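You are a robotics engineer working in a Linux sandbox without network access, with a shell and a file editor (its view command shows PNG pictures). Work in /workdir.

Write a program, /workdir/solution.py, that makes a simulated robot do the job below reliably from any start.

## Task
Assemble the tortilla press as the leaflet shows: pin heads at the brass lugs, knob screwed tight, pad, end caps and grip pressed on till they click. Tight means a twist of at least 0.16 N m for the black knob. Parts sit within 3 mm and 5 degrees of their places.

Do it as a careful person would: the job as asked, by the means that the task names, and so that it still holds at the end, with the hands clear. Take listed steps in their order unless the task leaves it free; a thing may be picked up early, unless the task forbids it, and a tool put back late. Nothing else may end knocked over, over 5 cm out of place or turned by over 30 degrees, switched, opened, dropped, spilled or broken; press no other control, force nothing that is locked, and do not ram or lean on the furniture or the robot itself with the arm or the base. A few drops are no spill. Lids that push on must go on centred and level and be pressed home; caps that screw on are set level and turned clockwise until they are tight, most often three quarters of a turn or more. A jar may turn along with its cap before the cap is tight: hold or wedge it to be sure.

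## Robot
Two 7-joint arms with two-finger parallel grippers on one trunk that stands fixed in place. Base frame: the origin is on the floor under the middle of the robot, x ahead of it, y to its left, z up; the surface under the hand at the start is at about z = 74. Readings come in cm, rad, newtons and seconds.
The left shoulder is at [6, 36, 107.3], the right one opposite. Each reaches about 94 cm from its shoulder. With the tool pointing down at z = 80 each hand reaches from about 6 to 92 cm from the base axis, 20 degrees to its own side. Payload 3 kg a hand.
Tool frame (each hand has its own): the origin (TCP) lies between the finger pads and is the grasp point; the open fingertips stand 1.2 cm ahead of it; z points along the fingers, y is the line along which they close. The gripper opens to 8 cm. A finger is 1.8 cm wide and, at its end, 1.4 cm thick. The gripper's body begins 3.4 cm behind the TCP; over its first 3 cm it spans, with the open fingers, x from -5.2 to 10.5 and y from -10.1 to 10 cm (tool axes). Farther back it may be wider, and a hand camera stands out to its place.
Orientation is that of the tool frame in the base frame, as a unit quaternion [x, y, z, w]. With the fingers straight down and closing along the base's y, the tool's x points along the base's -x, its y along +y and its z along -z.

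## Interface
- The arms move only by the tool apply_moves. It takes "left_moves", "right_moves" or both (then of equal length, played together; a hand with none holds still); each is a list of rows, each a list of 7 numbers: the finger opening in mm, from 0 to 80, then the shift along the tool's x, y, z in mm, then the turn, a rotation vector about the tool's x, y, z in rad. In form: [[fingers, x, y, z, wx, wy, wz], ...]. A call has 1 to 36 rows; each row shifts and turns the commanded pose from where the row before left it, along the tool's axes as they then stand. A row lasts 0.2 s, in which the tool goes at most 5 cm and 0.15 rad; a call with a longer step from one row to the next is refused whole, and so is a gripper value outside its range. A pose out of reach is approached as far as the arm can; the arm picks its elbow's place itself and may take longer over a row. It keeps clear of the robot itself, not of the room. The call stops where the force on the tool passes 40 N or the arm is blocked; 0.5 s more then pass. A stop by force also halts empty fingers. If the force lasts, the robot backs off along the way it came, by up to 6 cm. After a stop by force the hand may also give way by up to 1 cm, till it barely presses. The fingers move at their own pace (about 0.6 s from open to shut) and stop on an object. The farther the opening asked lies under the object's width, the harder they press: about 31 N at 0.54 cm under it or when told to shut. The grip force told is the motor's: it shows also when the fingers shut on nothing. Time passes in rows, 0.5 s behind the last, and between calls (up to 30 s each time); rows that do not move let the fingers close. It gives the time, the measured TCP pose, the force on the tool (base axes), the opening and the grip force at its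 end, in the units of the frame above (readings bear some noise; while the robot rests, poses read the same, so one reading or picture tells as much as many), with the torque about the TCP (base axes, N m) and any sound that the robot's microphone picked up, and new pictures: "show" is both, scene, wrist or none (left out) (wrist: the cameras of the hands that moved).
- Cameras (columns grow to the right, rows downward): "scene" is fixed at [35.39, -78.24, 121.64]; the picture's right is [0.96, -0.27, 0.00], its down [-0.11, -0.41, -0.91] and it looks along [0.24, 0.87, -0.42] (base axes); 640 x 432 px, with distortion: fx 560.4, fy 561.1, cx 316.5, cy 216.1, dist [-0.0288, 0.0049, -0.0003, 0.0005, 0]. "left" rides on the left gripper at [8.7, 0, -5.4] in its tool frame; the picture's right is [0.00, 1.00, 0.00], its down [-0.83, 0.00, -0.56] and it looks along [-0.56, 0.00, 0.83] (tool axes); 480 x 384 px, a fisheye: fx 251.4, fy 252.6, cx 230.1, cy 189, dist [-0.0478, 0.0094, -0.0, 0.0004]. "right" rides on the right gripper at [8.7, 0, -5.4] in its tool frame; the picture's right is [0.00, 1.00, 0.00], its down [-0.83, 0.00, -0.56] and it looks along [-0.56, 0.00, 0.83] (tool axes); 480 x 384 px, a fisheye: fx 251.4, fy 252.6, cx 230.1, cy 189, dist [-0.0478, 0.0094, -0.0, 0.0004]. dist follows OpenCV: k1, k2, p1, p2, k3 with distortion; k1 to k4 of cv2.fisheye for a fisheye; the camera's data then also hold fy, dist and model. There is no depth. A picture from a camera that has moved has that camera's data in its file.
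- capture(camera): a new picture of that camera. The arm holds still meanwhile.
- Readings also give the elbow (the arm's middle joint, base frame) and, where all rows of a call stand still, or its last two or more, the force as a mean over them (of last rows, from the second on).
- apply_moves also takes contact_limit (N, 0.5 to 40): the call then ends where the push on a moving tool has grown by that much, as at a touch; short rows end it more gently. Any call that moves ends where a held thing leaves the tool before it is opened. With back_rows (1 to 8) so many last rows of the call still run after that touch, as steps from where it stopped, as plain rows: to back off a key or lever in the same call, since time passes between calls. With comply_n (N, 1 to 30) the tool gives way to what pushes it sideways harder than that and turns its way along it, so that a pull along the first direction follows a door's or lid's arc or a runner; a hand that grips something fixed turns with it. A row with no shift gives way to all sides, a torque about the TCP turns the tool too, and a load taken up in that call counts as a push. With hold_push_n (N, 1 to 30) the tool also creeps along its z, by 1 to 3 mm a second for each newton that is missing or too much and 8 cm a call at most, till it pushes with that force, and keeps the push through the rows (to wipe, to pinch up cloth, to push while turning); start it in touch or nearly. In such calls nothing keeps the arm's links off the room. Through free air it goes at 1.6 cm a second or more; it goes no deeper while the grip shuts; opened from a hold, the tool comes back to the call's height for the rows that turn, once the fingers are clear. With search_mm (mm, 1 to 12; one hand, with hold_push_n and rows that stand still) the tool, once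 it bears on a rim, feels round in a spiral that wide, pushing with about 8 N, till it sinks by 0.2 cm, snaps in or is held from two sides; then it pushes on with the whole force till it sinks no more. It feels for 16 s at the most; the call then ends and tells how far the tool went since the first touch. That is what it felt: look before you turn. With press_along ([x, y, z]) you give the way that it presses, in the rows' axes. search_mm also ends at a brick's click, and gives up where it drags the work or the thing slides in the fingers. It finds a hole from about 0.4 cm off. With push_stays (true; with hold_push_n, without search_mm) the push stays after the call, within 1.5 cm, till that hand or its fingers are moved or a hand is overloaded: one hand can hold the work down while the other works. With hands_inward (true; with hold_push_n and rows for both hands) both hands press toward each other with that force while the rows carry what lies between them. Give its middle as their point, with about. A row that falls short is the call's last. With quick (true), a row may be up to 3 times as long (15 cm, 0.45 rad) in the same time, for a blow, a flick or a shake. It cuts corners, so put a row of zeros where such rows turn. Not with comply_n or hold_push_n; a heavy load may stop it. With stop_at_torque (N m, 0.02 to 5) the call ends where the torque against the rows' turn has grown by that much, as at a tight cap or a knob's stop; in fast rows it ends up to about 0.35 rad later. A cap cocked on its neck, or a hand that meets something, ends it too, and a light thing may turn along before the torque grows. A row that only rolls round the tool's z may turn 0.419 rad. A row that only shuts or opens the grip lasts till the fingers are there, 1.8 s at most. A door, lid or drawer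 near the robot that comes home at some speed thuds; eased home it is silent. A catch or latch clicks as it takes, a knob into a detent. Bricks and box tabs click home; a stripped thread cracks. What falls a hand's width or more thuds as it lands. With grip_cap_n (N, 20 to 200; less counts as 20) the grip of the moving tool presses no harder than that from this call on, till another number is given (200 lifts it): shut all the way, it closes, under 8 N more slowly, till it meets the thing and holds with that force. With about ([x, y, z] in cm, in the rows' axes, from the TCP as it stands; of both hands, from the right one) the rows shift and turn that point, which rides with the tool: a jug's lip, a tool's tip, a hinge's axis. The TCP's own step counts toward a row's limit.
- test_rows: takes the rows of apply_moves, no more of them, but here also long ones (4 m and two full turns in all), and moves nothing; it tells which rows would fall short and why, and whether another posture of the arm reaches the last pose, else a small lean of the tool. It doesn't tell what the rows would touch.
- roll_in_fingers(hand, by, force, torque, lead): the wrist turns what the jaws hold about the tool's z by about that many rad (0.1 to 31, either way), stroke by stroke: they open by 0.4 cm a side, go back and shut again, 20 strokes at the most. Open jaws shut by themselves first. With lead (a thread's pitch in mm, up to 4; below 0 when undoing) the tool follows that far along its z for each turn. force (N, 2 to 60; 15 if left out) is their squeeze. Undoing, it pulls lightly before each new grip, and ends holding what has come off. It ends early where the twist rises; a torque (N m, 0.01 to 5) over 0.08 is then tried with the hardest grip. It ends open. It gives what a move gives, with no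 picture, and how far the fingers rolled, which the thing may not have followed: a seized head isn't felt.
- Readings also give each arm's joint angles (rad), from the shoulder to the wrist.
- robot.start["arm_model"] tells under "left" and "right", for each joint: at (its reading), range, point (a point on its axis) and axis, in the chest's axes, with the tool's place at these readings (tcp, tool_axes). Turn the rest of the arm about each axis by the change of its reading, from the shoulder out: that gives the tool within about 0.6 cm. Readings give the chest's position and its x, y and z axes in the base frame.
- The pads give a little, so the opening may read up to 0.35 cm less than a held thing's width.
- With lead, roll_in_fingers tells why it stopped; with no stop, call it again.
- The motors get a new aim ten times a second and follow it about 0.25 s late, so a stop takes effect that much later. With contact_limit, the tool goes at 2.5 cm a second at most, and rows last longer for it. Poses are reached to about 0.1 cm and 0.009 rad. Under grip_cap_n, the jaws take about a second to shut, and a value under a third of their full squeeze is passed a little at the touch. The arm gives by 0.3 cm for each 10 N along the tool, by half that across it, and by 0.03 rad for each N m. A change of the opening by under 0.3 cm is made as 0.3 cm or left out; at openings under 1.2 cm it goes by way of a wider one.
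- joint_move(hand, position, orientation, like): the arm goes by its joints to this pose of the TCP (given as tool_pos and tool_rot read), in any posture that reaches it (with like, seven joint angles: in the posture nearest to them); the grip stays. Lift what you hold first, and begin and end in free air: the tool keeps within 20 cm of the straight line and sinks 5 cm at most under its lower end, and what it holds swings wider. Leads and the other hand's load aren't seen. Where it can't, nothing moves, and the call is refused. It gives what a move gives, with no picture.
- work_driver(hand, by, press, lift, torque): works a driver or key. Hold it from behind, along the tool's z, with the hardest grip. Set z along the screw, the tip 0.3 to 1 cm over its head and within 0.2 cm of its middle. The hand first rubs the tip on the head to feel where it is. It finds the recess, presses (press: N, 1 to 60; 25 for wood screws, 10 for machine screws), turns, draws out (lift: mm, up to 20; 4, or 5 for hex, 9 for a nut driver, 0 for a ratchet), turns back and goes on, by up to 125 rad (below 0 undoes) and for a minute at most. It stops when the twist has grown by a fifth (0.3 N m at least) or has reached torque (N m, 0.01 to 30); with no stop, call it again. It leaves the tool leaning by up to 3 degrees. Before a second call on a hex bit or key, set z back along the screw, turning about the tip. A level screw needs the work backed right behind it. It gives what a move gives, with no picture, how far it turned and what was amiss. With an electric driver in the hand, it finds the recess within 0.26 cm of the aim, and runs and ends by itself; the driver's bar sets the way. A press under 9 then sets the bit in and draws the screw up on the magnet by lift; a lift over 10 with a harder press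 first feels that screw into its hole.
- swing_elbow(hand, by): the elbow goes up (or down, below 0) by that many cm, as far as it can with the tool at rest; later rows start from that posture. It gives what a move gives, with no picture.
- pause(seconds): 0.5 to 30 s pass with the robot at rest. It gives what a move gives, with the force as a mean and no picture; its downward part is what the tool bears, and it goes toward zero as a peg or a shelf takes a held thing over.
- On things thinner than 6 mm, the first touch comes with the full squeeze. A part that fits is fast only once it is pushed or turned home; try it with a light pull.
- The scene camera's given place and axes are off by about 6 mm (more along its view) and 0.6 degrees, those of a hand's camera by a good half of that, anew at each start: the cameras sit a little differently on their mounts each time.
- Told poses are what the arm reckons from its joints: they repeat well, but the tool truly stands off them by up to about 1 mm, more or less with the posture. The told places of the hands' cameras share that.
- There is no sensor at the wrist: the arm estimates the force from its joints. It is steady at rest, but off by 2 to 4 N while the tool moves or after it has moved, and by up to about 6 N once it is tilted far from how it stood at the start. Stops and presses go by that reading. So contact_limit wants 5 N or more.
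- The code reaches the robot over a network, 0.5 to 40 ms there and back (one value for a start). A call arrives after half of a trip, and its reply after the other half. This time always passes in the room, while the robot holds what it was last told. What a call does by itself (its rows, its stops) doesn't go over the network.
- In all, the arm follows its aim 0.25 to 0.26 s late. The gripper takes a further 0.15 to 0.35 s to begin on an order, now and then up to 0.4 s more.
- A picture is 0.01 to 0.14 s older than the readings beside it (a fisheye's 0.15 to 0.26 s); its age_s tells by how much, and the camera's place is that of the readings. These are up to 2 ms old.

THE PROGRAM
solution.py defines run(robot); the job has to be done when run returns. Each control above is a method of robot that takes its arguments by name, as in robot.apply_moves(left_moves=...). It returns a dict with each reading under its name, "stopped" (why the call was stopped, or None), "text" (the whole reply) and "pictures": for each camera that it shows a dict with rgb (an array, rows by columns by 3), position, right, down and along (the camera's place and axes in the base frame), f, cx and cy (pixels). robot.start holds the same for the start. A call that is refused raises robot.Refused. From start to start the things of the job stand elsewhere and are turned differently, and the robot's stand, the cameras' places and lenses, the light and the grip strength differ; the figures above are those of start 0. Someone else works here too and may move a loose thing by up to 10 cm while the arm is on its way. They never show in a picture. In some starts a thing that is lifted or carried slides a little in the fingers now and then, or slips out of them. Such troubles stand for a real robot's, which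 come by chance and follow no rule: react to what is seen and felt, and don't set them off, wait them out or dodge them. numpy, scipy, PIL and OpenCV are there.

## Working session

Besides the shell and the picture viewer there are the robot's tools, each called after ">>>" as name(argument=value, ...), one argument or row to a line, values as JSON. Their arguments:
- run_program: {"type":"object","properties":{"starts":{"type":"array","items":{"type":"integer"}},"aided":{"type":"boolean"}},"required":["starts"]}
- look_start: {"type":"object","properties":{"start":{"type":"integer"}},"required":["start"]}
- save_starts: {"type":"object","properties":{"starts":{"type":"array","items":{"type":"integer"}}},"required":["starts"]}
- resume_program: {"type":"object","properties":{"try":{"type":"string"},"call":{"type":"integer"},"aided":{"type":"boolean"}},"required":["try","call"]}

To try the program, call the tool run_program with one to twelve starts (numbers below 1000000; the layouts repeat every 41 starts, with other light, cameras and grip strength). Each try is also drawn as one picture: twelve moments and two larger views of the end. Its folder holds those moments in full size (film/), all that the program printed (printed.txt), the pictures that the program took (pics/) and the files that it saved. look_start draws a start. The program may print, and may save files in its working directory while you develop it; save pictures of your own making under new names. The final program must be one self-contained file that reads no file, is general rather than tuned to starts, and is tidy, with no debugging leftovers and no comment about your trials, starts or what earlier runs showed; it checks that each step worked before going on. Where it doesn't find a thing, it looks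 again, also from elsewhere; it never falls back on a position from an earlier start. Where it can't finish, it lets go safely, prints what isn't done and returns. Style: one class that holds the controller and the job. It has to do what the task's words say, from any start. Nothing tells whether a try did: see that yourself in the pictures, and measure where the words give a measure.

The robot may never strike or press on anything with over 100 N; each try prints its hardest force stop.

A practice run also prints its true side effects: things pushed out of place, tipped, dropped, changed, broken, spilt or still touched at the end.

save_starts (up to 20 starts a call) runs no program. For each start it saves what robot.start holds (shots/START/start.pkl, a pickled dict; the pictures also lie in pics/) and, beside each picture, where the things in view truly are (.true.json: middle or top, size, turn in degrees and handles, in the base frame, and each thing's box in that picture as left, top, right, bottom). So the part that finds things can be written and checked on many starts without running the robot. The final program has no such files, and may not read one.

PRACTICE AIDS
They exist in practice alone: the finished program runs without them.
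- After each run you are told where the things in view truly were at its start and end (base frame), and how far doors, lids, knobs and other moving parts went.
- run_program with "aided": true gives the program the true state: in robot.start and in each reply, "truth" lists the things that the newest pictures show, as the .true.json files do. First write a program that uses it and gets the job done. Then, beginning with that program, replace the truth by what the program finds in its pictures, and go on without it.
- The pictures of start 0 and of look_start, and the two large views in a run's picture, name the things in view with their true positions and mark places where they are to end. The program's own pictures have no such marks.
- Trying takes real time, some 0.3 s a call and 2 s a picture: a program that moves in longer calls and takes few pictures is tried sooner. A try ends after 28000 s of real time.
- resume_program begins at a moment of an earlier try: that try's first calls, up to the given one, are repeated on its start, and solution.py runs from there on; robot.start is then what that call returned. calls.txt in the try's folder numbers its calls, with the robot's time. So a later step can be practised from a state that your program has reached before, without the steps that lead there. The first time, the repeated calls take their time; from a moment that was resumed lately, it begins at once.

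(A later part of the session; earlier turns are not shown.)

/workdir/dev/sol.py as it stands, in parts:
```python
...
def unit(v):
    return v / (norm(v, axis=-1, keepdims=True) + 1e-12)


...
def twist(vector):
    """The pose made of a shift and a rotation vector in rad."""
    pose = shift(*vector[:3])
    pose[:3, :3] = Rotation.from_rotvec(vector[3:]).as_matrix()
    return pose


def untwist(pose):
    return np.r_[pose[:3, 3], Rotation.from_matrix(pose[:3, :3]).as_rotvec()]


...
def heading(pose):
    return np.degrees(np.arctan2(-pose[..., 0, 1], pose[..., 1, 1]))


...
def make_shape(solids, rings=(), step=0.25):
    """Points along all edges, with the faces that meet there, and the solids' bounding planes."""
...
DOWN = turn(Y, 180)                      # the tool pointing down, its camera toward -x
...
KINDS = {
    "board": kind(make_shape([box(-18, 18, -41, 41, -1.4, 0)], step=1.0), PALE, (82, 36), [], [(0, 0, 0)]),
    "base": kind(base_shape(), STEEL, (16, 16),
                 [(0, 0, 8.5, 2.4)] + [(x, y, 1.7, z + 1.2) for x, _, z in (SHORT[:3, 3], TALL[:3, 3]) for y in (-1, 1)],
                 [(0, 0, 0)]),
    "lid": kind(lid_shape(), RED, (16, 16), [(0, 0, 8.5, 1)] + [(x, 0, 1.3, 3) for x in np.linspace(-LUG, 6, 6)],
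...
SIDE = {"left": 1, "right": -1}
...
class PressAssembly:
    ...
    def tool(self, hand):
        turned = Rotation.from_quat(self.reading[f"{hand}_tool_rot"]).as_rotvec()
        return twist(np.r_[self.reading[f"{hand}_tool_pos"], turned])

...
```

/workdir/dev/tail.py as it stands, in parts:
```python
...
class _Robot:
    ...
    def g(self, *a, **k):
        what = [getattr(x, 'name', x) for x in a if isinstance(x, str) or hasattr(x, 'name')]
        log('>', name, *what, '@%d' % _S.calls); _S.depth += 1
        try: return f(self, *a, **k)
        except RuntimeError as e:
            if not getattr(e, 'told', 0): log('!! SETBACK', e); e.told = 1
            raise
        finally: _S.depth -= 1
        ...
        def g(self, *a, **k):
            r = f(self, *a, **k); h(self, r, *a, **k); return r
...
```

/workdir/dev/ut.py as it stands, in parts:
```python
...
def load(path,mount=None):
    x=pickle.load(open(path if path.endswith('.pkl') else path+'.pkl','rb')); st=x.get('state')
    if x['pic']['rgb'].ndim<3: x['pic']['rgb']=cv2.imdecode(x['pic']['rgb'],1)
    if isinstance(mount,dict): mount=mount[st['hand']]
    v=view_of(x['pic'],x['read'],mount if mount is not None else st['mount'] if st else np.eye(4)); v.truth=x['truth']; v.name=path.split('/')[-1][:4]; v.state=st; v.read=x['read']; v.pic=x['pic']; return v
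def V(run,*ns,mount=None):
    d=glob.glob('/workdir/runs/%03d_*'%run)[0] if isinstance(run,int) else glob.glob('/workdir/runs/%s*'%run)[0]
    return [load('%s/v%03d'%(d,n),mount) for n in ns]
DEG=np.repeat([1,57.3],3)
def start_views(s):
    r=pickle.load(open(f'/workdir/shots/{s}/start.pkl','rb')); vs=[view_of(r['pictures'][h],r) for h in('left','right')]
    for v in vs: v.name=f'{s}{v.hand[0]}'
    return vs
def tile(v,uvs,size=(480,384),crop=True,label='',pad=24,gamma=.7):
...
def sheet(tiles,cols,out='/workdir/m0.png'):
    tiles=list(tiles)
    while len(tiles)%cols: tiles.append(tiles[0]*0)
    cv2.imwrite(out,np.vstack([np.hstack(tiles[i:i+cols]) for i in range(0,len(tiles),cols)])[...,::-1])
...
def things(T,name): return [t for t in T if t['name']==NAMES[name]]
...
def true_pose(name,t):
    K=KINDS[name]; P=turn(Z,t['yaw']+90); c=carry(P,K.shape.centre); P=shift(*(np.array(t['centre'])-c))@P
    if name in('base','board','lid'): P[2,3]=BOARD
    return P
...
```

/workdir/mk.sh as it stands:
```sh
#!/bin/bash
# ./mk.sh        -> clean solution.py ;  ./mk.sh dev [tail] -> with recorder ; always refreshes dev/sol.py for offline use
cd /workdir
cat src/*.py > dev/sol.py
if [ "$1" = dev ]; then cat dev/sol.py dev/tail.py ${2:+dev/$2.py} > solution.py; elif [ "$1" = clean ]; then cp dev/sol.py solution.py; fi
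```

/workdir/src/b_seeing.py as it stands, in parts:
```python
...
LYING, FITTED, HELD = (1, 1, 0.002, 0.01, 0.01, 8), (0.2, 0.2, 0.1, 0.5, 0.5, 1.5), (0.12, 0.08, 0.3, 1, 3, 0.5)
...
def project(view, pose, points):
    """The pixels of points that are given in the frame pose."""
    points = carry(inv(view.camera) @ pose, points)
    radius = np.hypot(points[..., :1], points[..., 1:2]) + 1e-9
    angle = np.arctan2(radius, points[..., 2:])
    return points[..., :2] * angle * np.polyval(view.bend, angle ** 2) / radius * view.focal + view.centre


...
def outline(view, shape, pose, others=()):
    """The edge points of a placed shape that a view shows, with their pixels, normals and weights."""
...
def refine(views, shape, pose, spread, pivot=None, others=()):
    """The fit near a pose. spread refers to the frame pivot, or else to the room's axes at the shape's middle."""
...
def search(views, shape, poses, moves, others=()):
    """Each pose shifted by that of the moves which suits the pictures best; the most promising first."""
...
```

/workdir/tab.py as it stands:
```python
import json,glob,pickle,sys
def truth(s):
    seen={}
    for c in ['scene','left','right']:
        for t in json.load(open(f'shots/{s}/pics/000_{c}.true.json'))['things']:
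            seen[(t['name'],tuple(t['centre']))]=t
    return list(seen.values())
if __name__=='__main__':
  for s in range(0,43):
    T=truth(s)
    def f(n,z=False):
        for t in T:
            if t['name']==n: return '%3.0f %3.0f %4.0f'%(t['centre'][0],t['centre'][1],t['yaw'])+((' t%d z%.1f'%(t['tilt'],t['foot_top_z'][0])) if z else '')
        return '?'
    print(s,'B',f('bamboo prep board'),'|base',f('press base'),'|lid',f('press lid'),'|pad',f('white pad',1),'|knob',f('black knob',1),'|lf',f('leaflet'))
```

```bash
cd /workdir; ./mk.sh lib; cat > /tmp/r1.py <<'E'
from ut import *
I=np.eye(4)
for run in ('025_start3',):
    vs=[load('runs/%s/v%03d'%(run,n),I) for n in range(1,60,1)]
    for h in SIDE:
        print(h)
        for v in vs:
            if v.hand==h and int(v.name[1:])<36:
                rel=inv(v.tool)@v.camera
                print(v.name,'yaw %4.0f'%heading(v.tool@DOWN),v.tool[:3,3].round(0),np.round(rel[:3,3],3),np.round(np.degrees(untwist(rel)[3:]),2), v.pic.get('age_s'), np.round(v.read[h+'_joint angles'],1))
E
./py /tmp/r1.py
```

```text
left
v001 yaw   -0 [ 48.   4. 102.] [ 8.71 -0.11 -5.38] [-26.87 -26.8   87.05] 0.165 [0.5 0.  0.1 2.2 0.  0.9 0.6]
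v003 yaw    1 [52. -3. 94.] [ 8.71 -0.12 -5.4 ] [-26.79 -26.82  87.15] 0.175 [ 0.6  0.3  0.2  2.  -0.1  0.8  0.8]
v004 yaw    1 [51. 22. 94.] [ 8.71 -0.09 -5.42] [-26.81 -26.87  87.05] 0.183 [ 0.3 -0.   0.   2.5 -0.   0.7  0.3]
v013 yaw   49 [59. -9. 88.] [ 8.79 -0.02 -5.44] [-26.78 -26.84  87.05] 0.178 [ 0.8  0.7 -0.1  1.6  0.1  0.9  1.5]
v014 yaw  -40 [59. -9. 93.] [ 8.62 -0.14 -5.39] [-26.91 -26.81  87.1 ] 0.156 [ 0.7  0.6  0.   1.6 -0.   1.   0. ]
v015 yaw -130 [59. -9. 88.] [ 8.55  0.04 -5.4 ] [-26.78 -26.82  87.06] 0.158 [ 0.7  0.7  0.   1.6 -0.   0.9 -1.6]
v016 yaw  139 [59. -9. 93.] [ 8.7   0.11 -5.37] [-26.81 -26.74  87.11] 0.179 [ 0.5  0.6  0.2  1.6 -0.1  1.  -3.1]
v017 yaw  177 [64. 14. 90.] [ 8.63  0.14 -5.39] [-26.72 -26.93  87.12] 0.164 [ 0.3  0.4  0.1  1.9 -0.   0.8 -2.8]
v018 yaw   -3 [64. 14. 90.] [ 8.69 -0.12 -5.37] [-26.84 -26.74  87.03] 0.163 [ 0.4  0.4 -0.   1.9  0.   0.8  0.3]
v019 yaw   -3 [65. 14. 85.] [ 8.72 -0.14 -5.4 ] [-26.87 -26.75  87.04] 0.159 [ 0.4  0.5 -0.   1.9  0.   0.7  0.3]
v020 yaw   14 [58. -9. 87.] [ 8.73 -0.11 -5.45] [-26.8  -26.78  87.07] 0.182 [ 0.7  0.7 -0.   1.6  0.   0.8  1. ]
v021 yaw   15 [58. -9. 83.] [ 8.75 -0.08 -5.39] [-26.88 -26.89  87.12] 0.174 [ 0.7  0.7 -0.   1.6  0.   0.8  1. ]
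right
v002 yaw   -0 [ 50. -31. 105.] [ 8.47  0.01 -5.33] [-26.83 -26.79  87.05] 0.178 [ 0.  -0.3  0.1  2.4  0.   1.   0.1]
v005 yaw    0 [ 52. -28.  94.] [ 8.47 -0.01 -5.33] [-26.87 -26.74  87.03] 0.187 [ 0.1 -0.   0.1  2.5  0.   0.7  0.1]
v006 yaw    0 [53. -7. 85.] [ 8.49 -0.   -5.33] [-26.86 -26.74  87.03] 0.164 [ 0.6  0.4 -0.   2.2  0.   0.6  0.5]
v007 yaw -165 [58. -9. 92.] [ 8.84  0.05 -5.35] [-26.66 -26.86  87.16] 0.161 [ 0.4  0.3  0.   2.1 -0.   0.7 -2.9]
v008 yaw   15 [58. -9. 92.] [ 8.5  -0.02 -5.33] [-26.89 -26.8   87.05] 0.16 [ 0.5  0.3 -0.   2.1  0.   0.7  0.2]
v009 yaw -153 [59. -9. 88.] [ 8.82  0.08 -5.31] [-26.77 -26.8   87.04] 0.179 [ 0.2  0.4  0.2  2.1 -0.1  0.7 -3. ]
v010 yaw  117 [59. -9. 93.] [ 8.76 -0.17 -5.33] [-26.75 -26.81  87.07] 0.18 [ 0.4  0.3  0.   2.  -0.   0.8 -1.6]
v011 yaw   27 [59. -9. 88.] [ 8.51 -0.07 -5.36] [-26.83 -26.82  87.1 ] 0.182 [ 0.5  0.4 -0.   2.1  0.   0.7  0. ]
v012 yaw  -63 [59. -9. 93.] [ 8.61  0.17 -5.33] [-26.79 -26.83  87.13] 0.157 [ 0.7  0.3 -0.2  2.   0.1  0.8  1.5]
v022 yaw  -70 [ 49. -12.  89.] [ 8.58  0.17 -5.32] [-26.83 -26.86  87.04] 0.165 [ 0.6  0.1 -0.1  2.4  0.   0.6  1.7]
v023 yaw  104 [ 49. -12.  89.] [ 8.7  -0.15 -5.36] [-26.76 -26.87  87.08] 0.156 [ 0.5  0.1  0.1  2.4 -0.   0.6 -1.3]
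v024 yaw  -89 [ 50. -28.  87.] [ 8.64  0.17 -5.3 ] [-26.8  -26.82  87.14] 0.164 [ 0.4  0.1 -0.2  2.6  0.   0.5  1.7]
v025 yaw   90 [ 50. -28.  87.] [ 8.64 -0.18 -5.36] [-26.72 -26.83  87.09] 0.166 [ 0.3  0.1 -0.1  2.6  0.   0.5 -1.4]
v026 yaw   90 [ 49. -31.  85.] [ 8.68 -0.16 -5.33] [-26.78 -26.8   87.09] 0.156 [ 0.2  0.1 -0.1  2.6  0.   0.4 -1.5]
v027 yaw  105 [ 54. -11.  88.] [ 8.71 -0.17 -5.31] [-26.82 -26.89  87.15] 0.177 [ 0.5  0.3  0.   2.3 -0.   0.6 -1.3]
v028 yaw  105 [ 51. -22.  80.] [ 8.68 -0.21 -5.32] [-26.82 -26.82  86.99] 0.156 [ 0.4  0.4 -0.   2.5 -0.   0.3 -1.5]
v029 yaw  105 [ 51. -20.  79.] [ 8.74 -0.17 -5.35] [-26.78 -26.85  87.01] 0.165 [ 0.4  0.4 -0.   2.5 -0.   0.3 -1.4]
v030 yaw  105 [ 50. -18.  80.] [ 8.74 -0.17 -5.32] [-26.81 -26.9   87.14] 0.173 [ 0.4  0.4 -0.   2.5 -0.1  0.3 -1.4]
v031 yaw  105 [ 50. -17.  80.] [ 8.7  -0.18 -5.3 ] [-26.84 -26.91  87.12] 0.178 [ 0.5  0.4 -0.1  2.4 -0.   0.3 -1.4]
v032 yaw  -70 [ 49. -12.  89.] [ 8.63  0.17 -5.32] [-26.74 -26.74  87.12] 0.179 [ 0.7  0.1 -0.2  2.4  0.   0.6  1.7]
v033 yaw  105 [ 49. -12.  89.] [ 8.69 -0.16 -5.33] [-26.89 -26.83  87.12] 0.157 [ 0.4  0.1  0.1  2.4 -0.   0.6 -1.3]
v034 yaw   99 [ 65. -22.  86.] [ 8.69 -0.16 -5.32] [-26.82 -26.87  87.07] 0.16 [ 0.2  0.5  0.   2.  -0.   0.7 -1.5]
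v035 yaw  -81 [ 65. -22.  86.] [ 8.64  0.2  -5.33] [-26.76 -26.8   87.11] 0.175 [ 0.5  0.5 -0.3  2.   0.2  0.7  1.5]
```

```bash
cd /workdir; cat > /tmp/r2.py <<'E'
from ut import *
rel=[]
for s in range(43):
    for v in start_views(s):
        rel.append(untwist(inv(v.tool)@v.camera)*DEG)
rel=np.array(rel); print(rel.mean(0).round(3),rel.std(0).round(3))
d,ms=pickle.load(open('/tmp/pads.pkl','rb'))
true=[]
k=0
for s in range(43):
    for v in start_views(s):
        true.append(untwist(inv(v.tool)@v.camera@twist(ms[k]))*DEG); k+=1
true=np.array(true); print(true.mean(0).round(3),true.std(0).round(3))
for i in range(3): print(np.corrcoef(true[:,i],rel[:,i])[0,1])
v=start_views(3)[0]
r=pickle.load(open('/workdir/shots/3/start.pkl','rb')); print({k:x for k,x in r['pictures']['left'].items() if k!='rgb'})
E
./py /tmp/r2.py
```

```text
[  8.65   0.01  -5.36 -26.8  -26.79  87.08] [0.1  0.1  0.03 0.06 0.07 0.06]
[  8.65   0.02  -5.37 -26.8  -26.78  87.06] [0.3  0.19 0.36 0.14 0.11 0.16]
-0.07949672940193472
0.024460195127220453
-0.1229200110141145
{'position': array([ 39.6 ,   3.95, 107.76]), 'right': array([0., 1., 0.]), 'down': array([ 0.83, -0.  ,  0.56]), 'along': array([ 0.56, -0.  , -0.83]), 'f': 251.4, 'cx': 230.1, 'cy': 189.0, 'fy': 252.6, 'dist': array([-0.05,  0.01, -0.  ,  0.  ]), 'model': 'fisheye', 'age_s': 0.165}
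```

```bash
cd /workdir; cat > /tmp/r3.py <<'E'
from ut import *
I=np.eye(4)
vs=V('025_start3',1,20,21,28,mount=I)+V('025_start38',2,30,mount=I)
ts=[]
for v in vs:
    o=v.opening
    P=np.array([(x,s*(o/2+y),z) for x in(-1,1) for y in (0,3.2) for z in (-3,1.2) for s in ((1,) if o>3 else (1,-1))])
    p=project(v,v.tool,P)
    c=(p.min(0)+p.max(0))/2; k=(np.array([420,420])/(p.max(0)-p.min(0)+10)).min()
    A=np.array([[-k,0,210+k*c[0]],[0,-k,210+k*c[1]]])
    t=cv2.warpAffine((255*(v.rgb/255.)**.6).astype(np.uint8),A,(420,420),flags=cv2.INTER_CUBIC); cv2.putText(t,'%s %.1f'%(v.name,o),(3,13),0,.42,(255,255,0)); ts.append(t)
sheet(ts,3)
E
./py /tmp/r3.py
```

```text
(no output)
```

View /workdir/m0.png

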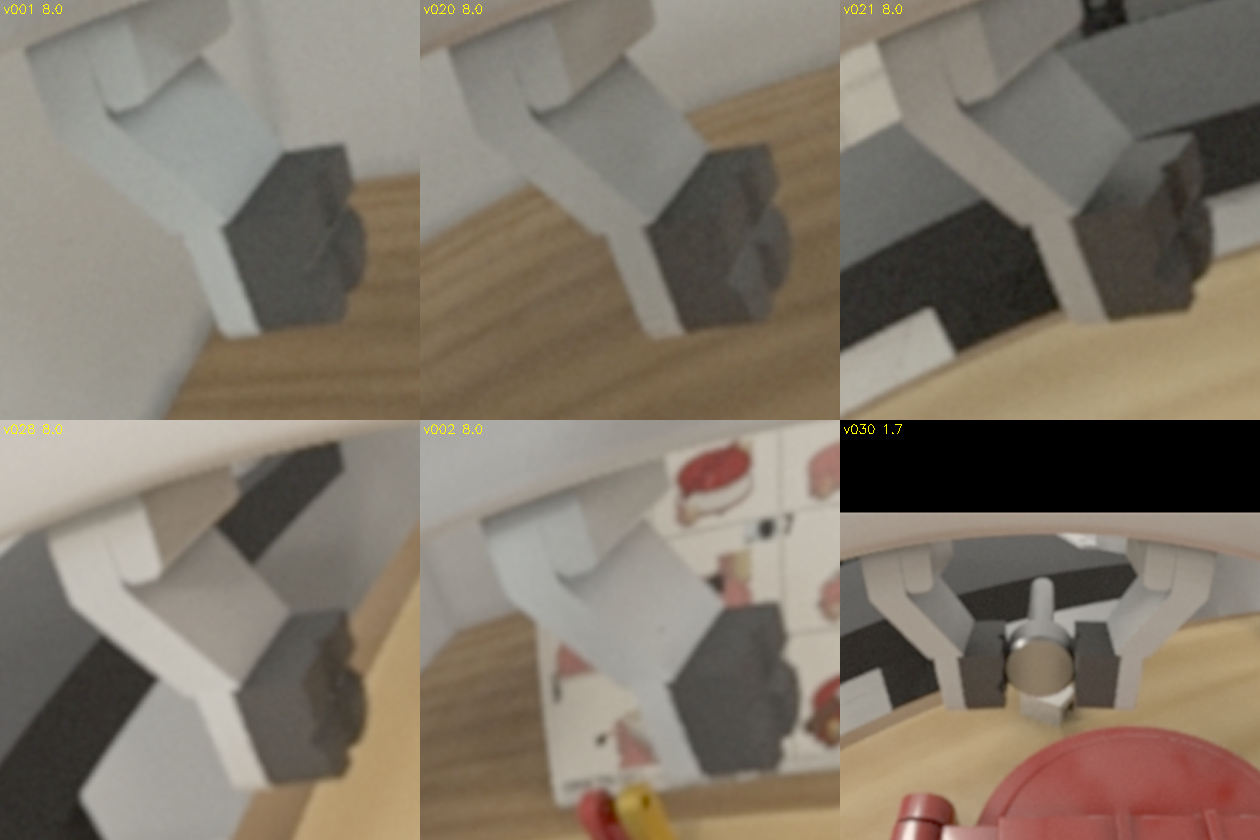

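```bash
cd /workdir; cat > /tmp/r4.py <<'E'
from ut import *
I=np.eye(4)
CAM=twist([8.65,0,-5.36,*np.radians([-26.8,-26.8,87.08])])
d,ms=pickle.load(open('/tmp/pads.pkl','rb')); print(dict(zip('a ztop ztip i w0 w1 w2 b g0 g1'.split(),d.round(3))))
a,zt,zp,i,w0,w1,w2,b,g0,g1=d
S=[((a,i+.15,zp),(a,g1-.1,zp)),((a,w0,zt+.15),(a,w1,zp-.15)),((-b,i+.15,zt),(-b,w2-.1,zt)),((-b+.2,w2,zt),(a-.2,w2,zt)),((a,g0,zt+.2),(a,g1,zp-.15))]
PADS=make_shape([],[((np.array(e)+[0,4,0])*[1,s,1],unit(np.array([1.,0,-1]))) for e in S for s in(-1,1)])
def intool(v): return SimpleNamespace(**{**vars(v),'camera':CAM,'screens':[]})
tk=np.arange(-1,1.01,.1); moves=np.array(list(product(tk,tk*.7,tk*1.2)))
def calib(vs):
    vs=[intool(v) for v in vs]
    p=search(vs,PADS,[I],moves)[0]
    f=refine(vs,PADS,p,(.3,.3,.3,.25,.25,.25),CAM)
    return inv(f.pose)@CAM,f.share
def recam(v,m):
    R=v.pic; told=np.eye(4); told[:3,:3]=np.column_stack([R[k] for k in('right','down','along')]); T=told@inv(CAM); T[:3,3]=v.tool[:3,3]; v.tool=T; v.camera=T@m; return v
if __name__=='__main__':
  for run in ('020_start38','024_start38','025_start38','025_start3'):
    vs=[load(f,I) for f in sorted(glob.glob('runs/%s/v0[0-4]*.pkl'%run))]
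    for h in SIDE:
        ws=[v for v in vs if v.hand==h and v.opening>7.95]
        if not ws: continue
        t=time.time(); r=[calib([v]) for v in ws]; u=np.array([untwist(m@inv(CAM))*DEG for m,_ in r])
        m,sh=calib(ws[:3])
        print(run,h,len(ws),'med',np.median(u,0),'sd',u.std(0),'share',np.round(np.percentile([s for _,s in r],[0,50,100]),2),'| 3:',untwist(m@inv(CAM))*DEG,'%.2f'%sh,'%.1f'%(time.time()-t))
E
./py /tmp/r4.py
```

```text
{'a': np.float64(0.989), 'ztop': np.float64(-0.614), 'ztip': np.float64(0.866), 'i': np.float64(-0.027), 'w0': np.float64(0.915), 'w1': np.float64(0.904), 'w2': np.float64(0.818), 'b': np.float64(0.773), 'g0': np.float64(1.42), 'g1': np.float64(1.414)}
020_start38 left 15 med [-0.26  0.17  0.83  0.07 -0.   -0.03] sd [0.   0.   0.   0.01 0.   0.01] share [0.76 0.83 0.85] | 3: [-0.26  0.17  0.83  0.12 -0.   -0.06] 0.85 1.2
020_start38 right 10 med [ 0.08 -0.11  0.1  -0.04  0.    0.03] sd [0.01 0.   0.01 0.01 0.   0.01] share [0.73 0.81 0.83] | 3: [ 0.08 -0.11  0.11 -0.08  0.    0.01] 0.83 0.8
024_start38 left 15 med [-0.26  0.17  0.84  0.06 -0.   -0.03] sd [0.01 0.   0.01 0.02 0.   0.01] share [0.77 0.8  0.83] | 3: [-0.26  0.17  0.83  0.12 -0.   -0.06] 0.86 1.0
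024_start38 right 18 med [ 0.08 -0.12  0.1  -0.04 -0.    0.03] sd [0.01 0.   0.   0.02 0.   0.01] share [0.7  0.8  0.85] | 3: [ 0.08 -0.11  0.11 -0.06  0.    0.02] 0.83 1.2
025_start38 left 11 med [-0.26  0.17  0.84  0.06 -0.   -0.03] sd [0.01 0.   0.01 0.02 0.   0.01] share [0.71 0.8  0.83] | 3: [-0.26  0.17  0.83  0.12 -0.   -0.06] 0.86 0.8
025_start38 right 16 med [ 0.08 -0.12  0.1  -0.04  0.    0.02] sd [0.01 0.   0.   0.01 0.   0.01] share [0.73 0.79 0.85] | 3: [ 0.08 -0.11  0.11 -0.07 -0.    0.03] 0.82 1.0
025_start3 left 11 med [ 0.32  0.14 -0.04  0.08  0.01 -0.05] sd [0.01 0.01 0.01 0.03 0.   0.02] share [0.67 0.79 0.83] | 3: [ 0.31  0.14 -0.04  0.1   0.01 -0.06] 0.79 0.8
025_start3 right 21 med [ 0.3   0.08 -0.32 -0.03  0.    0.02] sd [0.01 0.   0.01 0.01 0.   0.01] share [0.72 0.83 0.88] | 3: [ 0.3   0.08 -0.32 -0.05  0.01  0.02] 0.81 1.5
```

```bash
cd /workdir; cp /tmp/r4.py dev/cal.py; cat > /tmp/r5.py <<'E'
from cal import *
for run in ('024_start38','025_start3','018_start22'):
    fs=sorted(glob.glob('runs/%s/v0*.pkl'%run))
    if not fs: continue
    vs=[load(f,I) for f in fs]
    M={h:calib([v for v in vs if v.hand==h and v.opening>7.95][:3])[0] for h in SIDE}
    for v in vs:
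        recam(v,M[v.hand])
        st=v.state
        if not st or st['press'] is None or not v.truth or not things(v.truth,'base'): continue
        t=things(v.truth,'base')[0]
        if t['tilt']>0.5 or st['fitted']: continue
        P=true_pose('base',t)
        if norm(P[:2,3]-v.tool[:2,3])>13: continue
        if st['held']: v.screens.append((KINDS[st['held'][0]].shape,v.tool@st['held'][2]))
        f=refine([v],KINDS['base'].shape,P,(1,1,1,.01,.01,3),P); g=refine([v],KINDS['base'].shape,P,LYING,P)
        print(run,v.name,v.hand[0],'yaw %4.0f z %.0f'%(heading(v.tool@DOWN),v.tool[2,3]),'%.2f'%f.share,'free: world',(f.pose-P)[:3,3],'tool',v.tool[:3,:3].T@(f.pose-P)[:3,3],'dyaw %.2f'%(heading(f.pose)-heading(P)),' fixed z: world',(g.pose-P)[:2,3],'tool',(v.tool[:3,:3].T@(g.pose-P)[:3,3])[:2], t['centre'])
E
./py /tmp/r5.py
```

```text
{'a': np.float64(0.989), 'ztop': np.float64(-0.614), 'ztip': np.float64(0.866), 'i': np.float64(-0.027), 'w0': np.float64(0.915), 'w1': np.float64(0.904), 'w2': np.float64(0.818), 'b': np.float64(0.773), 'g0': np.float64(1.42), 'g1': np.float64(1.414)}
024_start38 v006 r yaw    0 z 88 0.73 free: world [-0.08 -0.11  0.03] tool [ 0.08 -0.11 -0.03] dyaw -0.26  fixed z: world [-0.07 -0.11] tool [ 0.07 -0.11] [58.7, -6.3, 79.3]
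024_start38 v007 l yaw -135 z 92 0.60 free: world [-0.15 -0.11 -0.48] tool [-0.19 -0.02  0.48] dyaw -0.15  fixed z: world [0.07 0.07] tool [ 0.1 -0. ] [59.3, 1.0, 79.3]
024_start38 v008 l yaw   45 z 92 0.75 free: world [ 0.01 -0.05 -0.06] tool [ 0.03 -0.05  0.06] dyaw -0.34  fixed z: world [ 0.02 -0.04] tool [ 0.01 -0.04] [59.3, 1.0, 79.3]
024_start38 v009 r yaw -145 z 89 0.60 free: world [-0.11 -0.16 -0.43] tool [-0.18  0.07  0.43] dyaw -0.11  fixed z: world [ 0.12 -0.  ] tool [0.1  0.07] [59.3, 1.0, 79.3]
024_start38 v010 r yaw  125 z 94 0.54 free: world [ 0.09 -0.   -0.53] tool [ 0.05 -0.07  0.53] dyaw -0.20  fixed z: world [ 0.17 -0.14] tool [ 0.21 -0.06] [59.3, 1.0, 79.3]
024_start38 v011 r yaw   35 z 89 0.62 free: world [ 0.19 -0.01 -0.45] tool [-0.15 -0.12  0.45] dyaw -0.17  fixed z: world [-0.03 -0.18] tool [ 0.13 -0.13] [59.3, 1.0, 79.3]
024_start38 v012 r yaw  -55 z 94 0.61 free: world [ 0.05  0.05 -0.21] tool [0.01 0.07 0.21] dyaw -0.44  fixed z: world [-0.07  0.02] tool [ 0.05 -0.05] [59.3, 1.0, 79.3]
024_start38 v013 l yaw   57 z 89 0.77 free: world [ 0.   -0.06  0.  ] tool [ 0.05 -0.04 -0.  ] dyaw -0.27  fixed z: world [ 0.   -0.06] tool [ 0.05 -0.04] [59.3, 1.0, 79.3]
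024_start38 v014 l yaw  -33 z 94 0.61 free: world [ 0.12  0.08 -0.18] tool [-0.06  0.14  0.18] dyaw -0.50  fixed z: world [-0.02  0.01] tool [ 0.02 -0.  ] [59.3, 1.0, 79.3]
024_start38 v015 l yaw -124 z 89 0.61 free: world [-0.13 -0.15 -0.36] tool [-0.2  -0.03  0.36] dyaw -0.52  fixed z: world [0.03 0.06] tool [ 0.07 -0.01] [59.3, 1.0, 79.3]
024_start38 v016 l yaw  147 z 94 0.63 free: world [ 0.14  0.08 -0.23] tool [ 0.07 -0.15  0.23] dyaw 0.10  fixed z: world [0.12 0.01] tool [ 0.09 -0.07] [59.3, 1.0, 79.3]
024_start38 v020 l yaw -135 z 88 0.43 free: world [ 0.13  0.02 -0.03] tool [0.11 0.07 0.03] dyaw 0.02  fixed z: world [0.13 0.02] tool [0.11 0.08] [59.3, 1.0, 79.3]
024_start38 v021 l yaw -135 z 84 0.37 free: world [ 0.01  0.1  -0.06] tool [ 0.08 -0.07  0.06] dyaw -0.49  fixed z: world [-0.01  0.12] tool [ 0.08 -0.09] [59.3, 1.0, 79.3]
025_start3 v006 r yaw    1 z 85 0.75 free: world [ 0.1  -0.02 -0.15] tool [-0.1  -0.03  0.15] dyaw -0.13  fixed z: world [-0.   -0.02] tool [ 0.   -0.02] [63.3, -6.3, 79.3]
025_start3 v007 r yaw -165 z 92 0.66 free: world [-0.18  0.01 -0.59] tool [-0.17 -0.05  0.59] dyaw -0.12  fixed z: world [0.09 0.07] tool [ 0.1  -0.04] [58.6, -9.2, 79.3]
025_start3 v008 r yaw   15 z 92 0.60 free: world [ 0.17 -0.01 -0.62] tool [-0.16 -0.05  0.62] dyaw -0.42  fixed z: world [-0.13 -0.09] tool [ 0.15 -0.05] [58.6, -9.2, 79.3]
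025_start3 v009 r yaw -153 z 88 0.75 free: world [ 0.1   0.06 -0.08] tool [ 0.12 -0.01  0.08] dyaw -0.55  fixed z: world [0.08 0.08] tool [ 0.11 -0.04] [58.6, -9.2, 79.3]
025_start3 v010 r yaw  117 z 93 0.74 free: world [ 0.08 -0.09 -0.03] tool [ 0.11 -0.03  0.03] dyaw -0.08  fixed z: world [ 0.08 -0.09] tool [ 0.12 -0.03] [58.6, -9.2, 79.3]
025_start3 v011 r yaw   27 z 88 0.64 free: world [ 0.15  0.05 -0.5 ] tool [-0.16 -0.02  0.5 ] dyaw -0.38  fixed z: world [-0.1  -0.07] tool [ 0.12 -0.02] [58.6, -9.2, 79.3]
025_start3 v012 r yaw  -63 z 93 0.58 free: world [-0.07  0.01 -0.48] tool [ 0.05 -0.06  0.48] dyaw -0.02  fixed z: world [-0.11  0.1 ] tool [ 0.14 -0.06] [58.6, -9.2, 79.3]
025_start3 v013 l yaw   49 z 88 0.69 free: world [-0.06  0.02 -0.08] tool [0.03 0.06 0.08] dyaw -0.58  fixed z: world [-0.06  0.02] tool [0.02 0.06] [58.6, -9.2, 79.3]
025_start3 v014 l yaw  -40 z 93 0.56 free: world [ 0.17 -0.05 -0.52] tool [-0.16  0.07  0.52] dyaw -0.49  fixed z: world [-0.06  0.11] tool [0.12 0.04] [58.6, -9.2, 79.3]
025_start3 v015 l yaw -130 z 88 0.69 free: world [0.02 0.08 0.01] tool [ 0.08 -0.04 -0.01] dyaw -0.79  fixed z: world [0.02 0.08] tool [ 0.08 -0.03] [58.6, -9.2, 79.3]
025_start3 v016 l yaw  139 z 93 0.64 free: world [ 0.02  0.04 -0.16] tool [-0.01 -0.05  0.16] dyaw -0.20  fixed z: world [-0.01 -0.  ] tool [-0.    0.01] [58.6, -9.2, 79.3]
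025_start3 v020 l yaw   14 z 87 0.60 free: world [ 0.16 -0.14  0.11] tool [-0.12 -0.17 -0.11] dyaw -1.62  fixed z: world [ 0.17 -0.14] tool [-0.13 -0.18] [58.6, -9.2, 79.3]
025_start3 v021 l yaw   15 z 83 0.70 free: world [-0.07  0.03 -0.09] tool [0.06 0.05 0.09] dyaw -0.56  fixed z: world [-0.08  0.03] tool [0.07 0.05] [58.6, -9.2, 79.3]
```

```bash
cd /workdir; sed -i 's/^a,zt,zp,i,w0,w1,w2,b,g0,g1=d/a,zt,zp,i,w0,w1,w2,b,g0,g1=d; a-=.09; b+=.09; zt-=.03; zp-=.03/; s/; print(dict(zip.*//' dev/cal.py; cp /tmp/pads.pkl dev/pads.pkl; sed -i "s#/tmp/pads.pkl#/workdir/dev/pads.pkl#" dev/cal.py; cat > /tmp/r6.py <<'E'
from cal import *
run='025_start3'
vs=[load(f,I) for f in sorted(glob.glob('runs/%s/v0[01]*.pkl'%run))]
M={h:calib([v for v in vs if v.hand==h and v.opening>7.95][:3])[0] for h in SIDE}
ts=[]
for n in (7,9,11,15):
    v=recam(vs[n-1],M[vs[n-1].hand]); P=true_pose('base',things(v.truth,'base')[0]); g=refine([v],KINDS['base'].shape,P,LYING,P)
    ts.append(tile(v,outline(v,KINDS['base'].shape,g.pose).pixels,size=(760,520),pad=10,label='%.2f'%g.share))
sheet(ts,2)
E
./py /tmp/r6.py
```

```text
(no output)
```

View /workdir/m0.png

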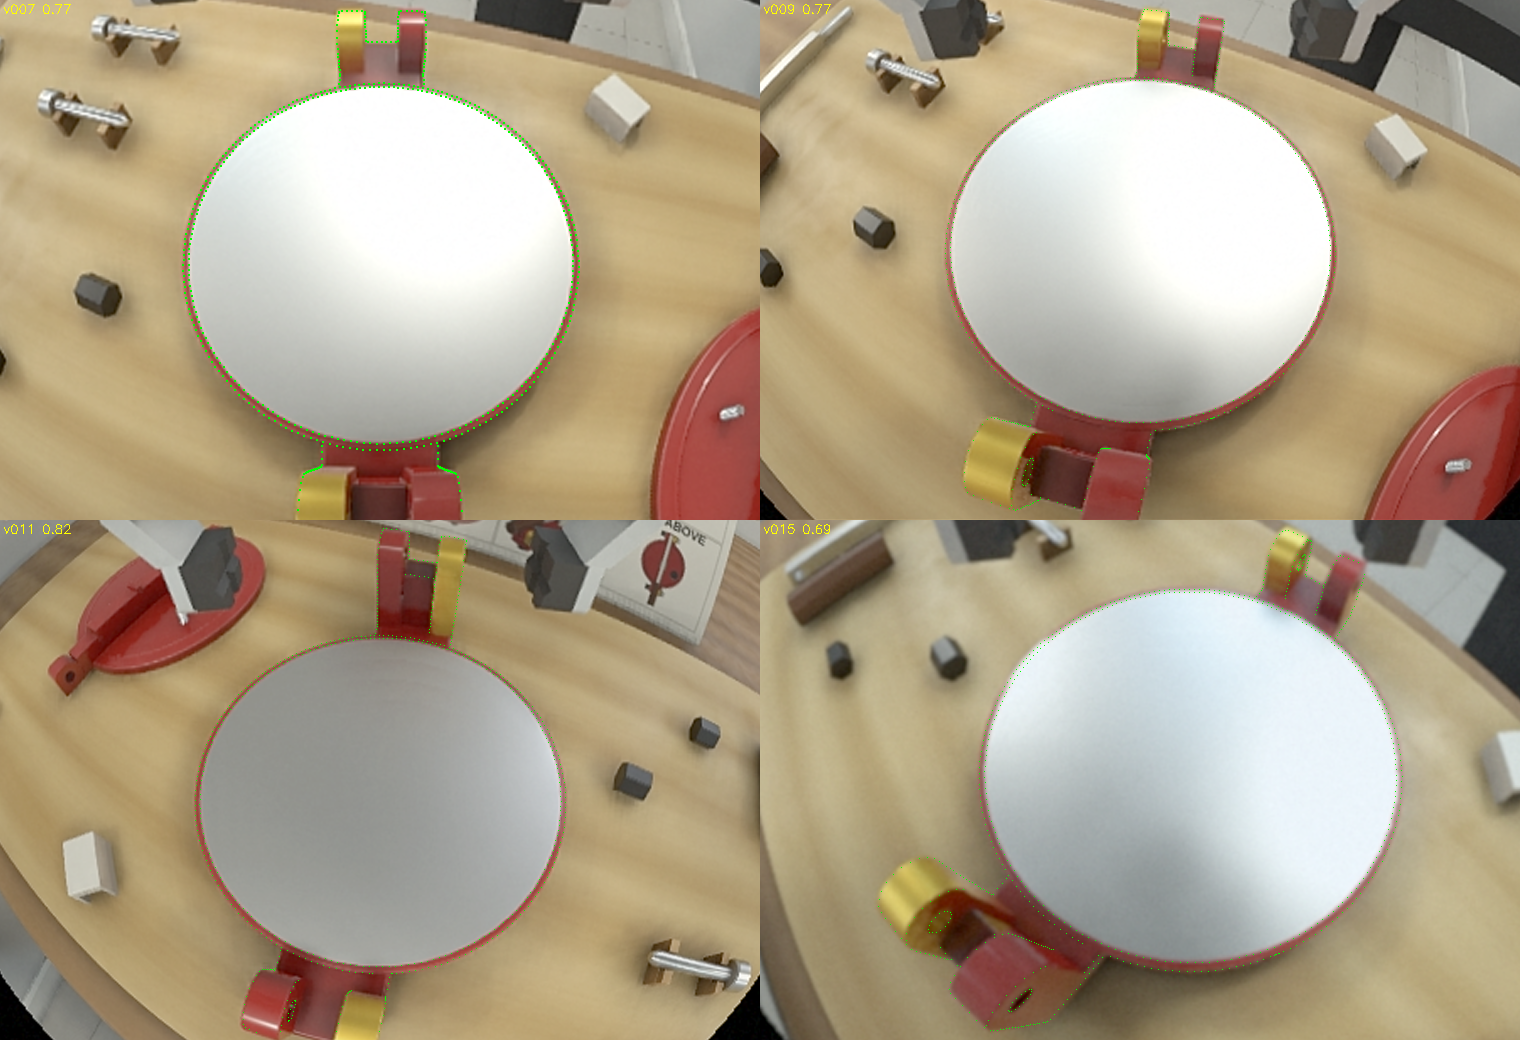

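```bash
cd /workdir; sed -i "s/, t\['centre'\])/, t['yaw'])/; s/(1,1,1,.01,.01,3),P)/(1,1,.15,.01,.01,3),P)/" /tmp/r5.py; ./py /tmp/r5.py | cut -c1-200
```

```text
024_start38 v006 r yaw    0 z 88 0.62 free: world [ 0.02  0.02 -0.14] tool [-0.02  0.02  0.14] dyaw -0.99  fixed z: world [-0.06 -0.01] tool [ 0.06 -0.01] -89.0
024_start38 v007 l yaw -135 z 92 0.61 free: world [-0.21 -0.2  -0.28] tool [-0.29 -0.    0.28] dyaw -0.33  fixed z: world [0.01 0.01] tool [0.01 0.  ] -45.0
024_start38 v008 l yaw   45 z 92 0.76 free: world [0.08 0.01 0.02] tool [-0.07 -0.05 -0.02] dyaw -0.33  fixed z: world [0.08 0.02] tool [-0.07 -0.04] -45.0
024_start38 v009 r yaw -145 z 89 0.70 free: world [ 0.06 -0.06 -0.06] tool [0.02 0.08 0.06] dyaw -0.05  fixed z: world [ 0.05 -0.06] tool [0.01 0.07] -45.0
024_start38 v010 r yaw  125 z 94 0.61 free: world [ 0.08 -0.1  -0.12] tool [ 0.13 -0.01  0.12] dyaw -0.07  fixed z: world [ 0.12 -0.06] tool [ 0.12 -0.06] -45.0
024_start38 v011 r yaw   35 z 89 0.76 free: world [ 0.04 -0.14  0.  ] tool [ 0.05 -0.13 -0.  ] dyaw -0.19  fixed z: world [ 0.04 -0.13] tool [ 0.04 -0.13] -45.0
024_start38 v012 r yaw  -55 z 94 0.63 free: world [ 0.03 -0.03 -0.06] tool [-0.05  0.01  0.06] dyaw -0.33  fixed z: world [-0.02 -0.06] tool [-0.04 -0.05] -45.0
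024_start38 v013 l yaw   57 z 89 0.77 free: world [0.05 0.01 0.05] tool [-0.04 -0.04 -0.05] dyaw -0.27  fixed z: world [0.05 0.01] tool [-0.04 -0.03] -45.0
024_start38 v014 l yaw  -33 z 94 0.68 free: world [ 0.06 -0.03  0.06] tool [-0.06  0.01 -0.06] dyaw -0.30  fixed z: world [ 0.05 -0.04] tool [-0.07 -0.01] -45.0
024_start38 v015 l yaw -124 z 89 0.70 free: world [-0.01 -0.01  0.02] tool [-0.02 -0.   -0.02] dyaw -0.44  fixed z: world [-0.01 -0.01] tool [-0.02  0.  ] -45.0
024_start38 v016 l yaw  147 z 94 0.64 free: world [ 0.08  0.14 -0.15] tool [-0.01 -0.16  0.14] dyaw 0.11  fixed z: world [0.04 0.06] tool [ 0.   -0.07] -45.0
024_start38 v020 l yaw -135 z 88 0.43 free: world [ 0.07 -0.04 -0.  ] tool [0.02 0.08 0.  ] dyaw 0.04  fixed z: world [ 0.07 -0.05] tool [0.02 0.09] -45.0
024_start38 v021 l yaw -135 z 84 0.33 free: world [-0.06  0.05 -0.  ] tool [-0.01 -0.08  0.  ] dyaw -0.53  fixed z: world [-0.08  0.07] tool [-0.01 -0.11] -45.0
025_start3 v006 r yaw    1 z 85 0.75 free: world [ 0.16 -0.02 -0.08] tool [-0.16 -0.02  0.08] dyaw -0.12  fixed z: world [ 0.11 -0.02] tool [-0.11 -0.02] -89.0
025_start3 v007 r yaw -165 z 92 0.66 free: world [-0.27 -0.03 -0.46] tool [-0.27 -0.04  0.46] dyaw -0.24  fixed z: world [0.   0.04] tool [ 0.01 -0.04] -75.0
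025_start3 v008 r yaw   15 z 92 0.79 free: world [-0.04 -0.06 -0.02] tool [ 0.05 -0.05  0.02] dyaw -0.35  fixed z: world [-0.04 -0.07] tool [ 0.05 -0.05] -75.0
025_start3 v009 r yaw -153 z 88 0.77 free: world [0.01 0.03 0.01] tool [ 0.02 -0.02 -0.01] dyaw -0.56  fixed z: world [0.   0.03] tool [ 0.02 -0.03] -75.0
025_start3 v010 r yaw  117 z 93 0.74 free: world [ 0.04 -0.01  0.  ] tool [ 0.02 -0.03 -0.  ] dyaw -0.08  fixed z: world [ 0.04 -0.01] tool [ 0.02 -0.03] -75.0
025_start3 v011 r yaw   27 z 88 0.82 free: world [-0.02 -0.03 -0.01] tool [ 0.03 -0.02  0.01] dyaw -0.32  fixed z: world [-0.02 -0.03] tool [ 0.03 -0.02] -75.0
025_start3 v012 r yaw  -63 z 93 0.72 free: world [-0.07  0.02  0.02] tool [ 0.05 -0.05 -0.02] dyaw -0.30  fixed z: world [-0.07  0.02] tool [ 0.04 -0.05] -75.0
025_start3 v013 l yaw   49 z 88 0.72 free: world [-0.    0.09  0.03] tool [-0.06  0.06 -0.03] dyaw -0.49  fixed z: world [-0.01  0.09] tool [-0.06  0.06] -75.0
025_start3 v014 l yaw  -40 z 93 0.60 free: world [ 0.21  0.08 -0.14] tool [-0.11  0.19  0.14] dyaw -0.89  fixed z: world [0.01 0.05] tool [0.02 0.05] -75.0
025_start3 v015 l yaw -130 z 88 0.69 free: world [-0.04  0.01  0.04] tool [-0.01 -0.03 -0.04] dyaw -0.79  fixed z: world [-0.03  0.01] tool [-0.01 -0.03] -75.0
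025_start3 v016 l yaw  139 z 93 0.64 free: world [-0.05  0.09 -0.09] tool [-0.1  -0.04  0.09] dyaw -0.23  fixed z: world [-0.07  0.06] tool [-0.09 -0.  ] -75.0
025_start3 v020 l yaw   14 z 87 0.68 free: world [ 0.03  0.11 -0.01] tool [-0.05  0.1   0.01] dyaw -0.19  fixed z: world [0.03 0.11] tool [-0.05  0.1 ] -75.0
025_start3 v021 l yaw   15 z 83 0.68 free: world [ 0.02  0.05 -0.05] tool [-0.03  0.04  0.05] dyaw -0.58  fixed z: world [0.01 0.04] tool [-0.02  0.04] -75.0
```

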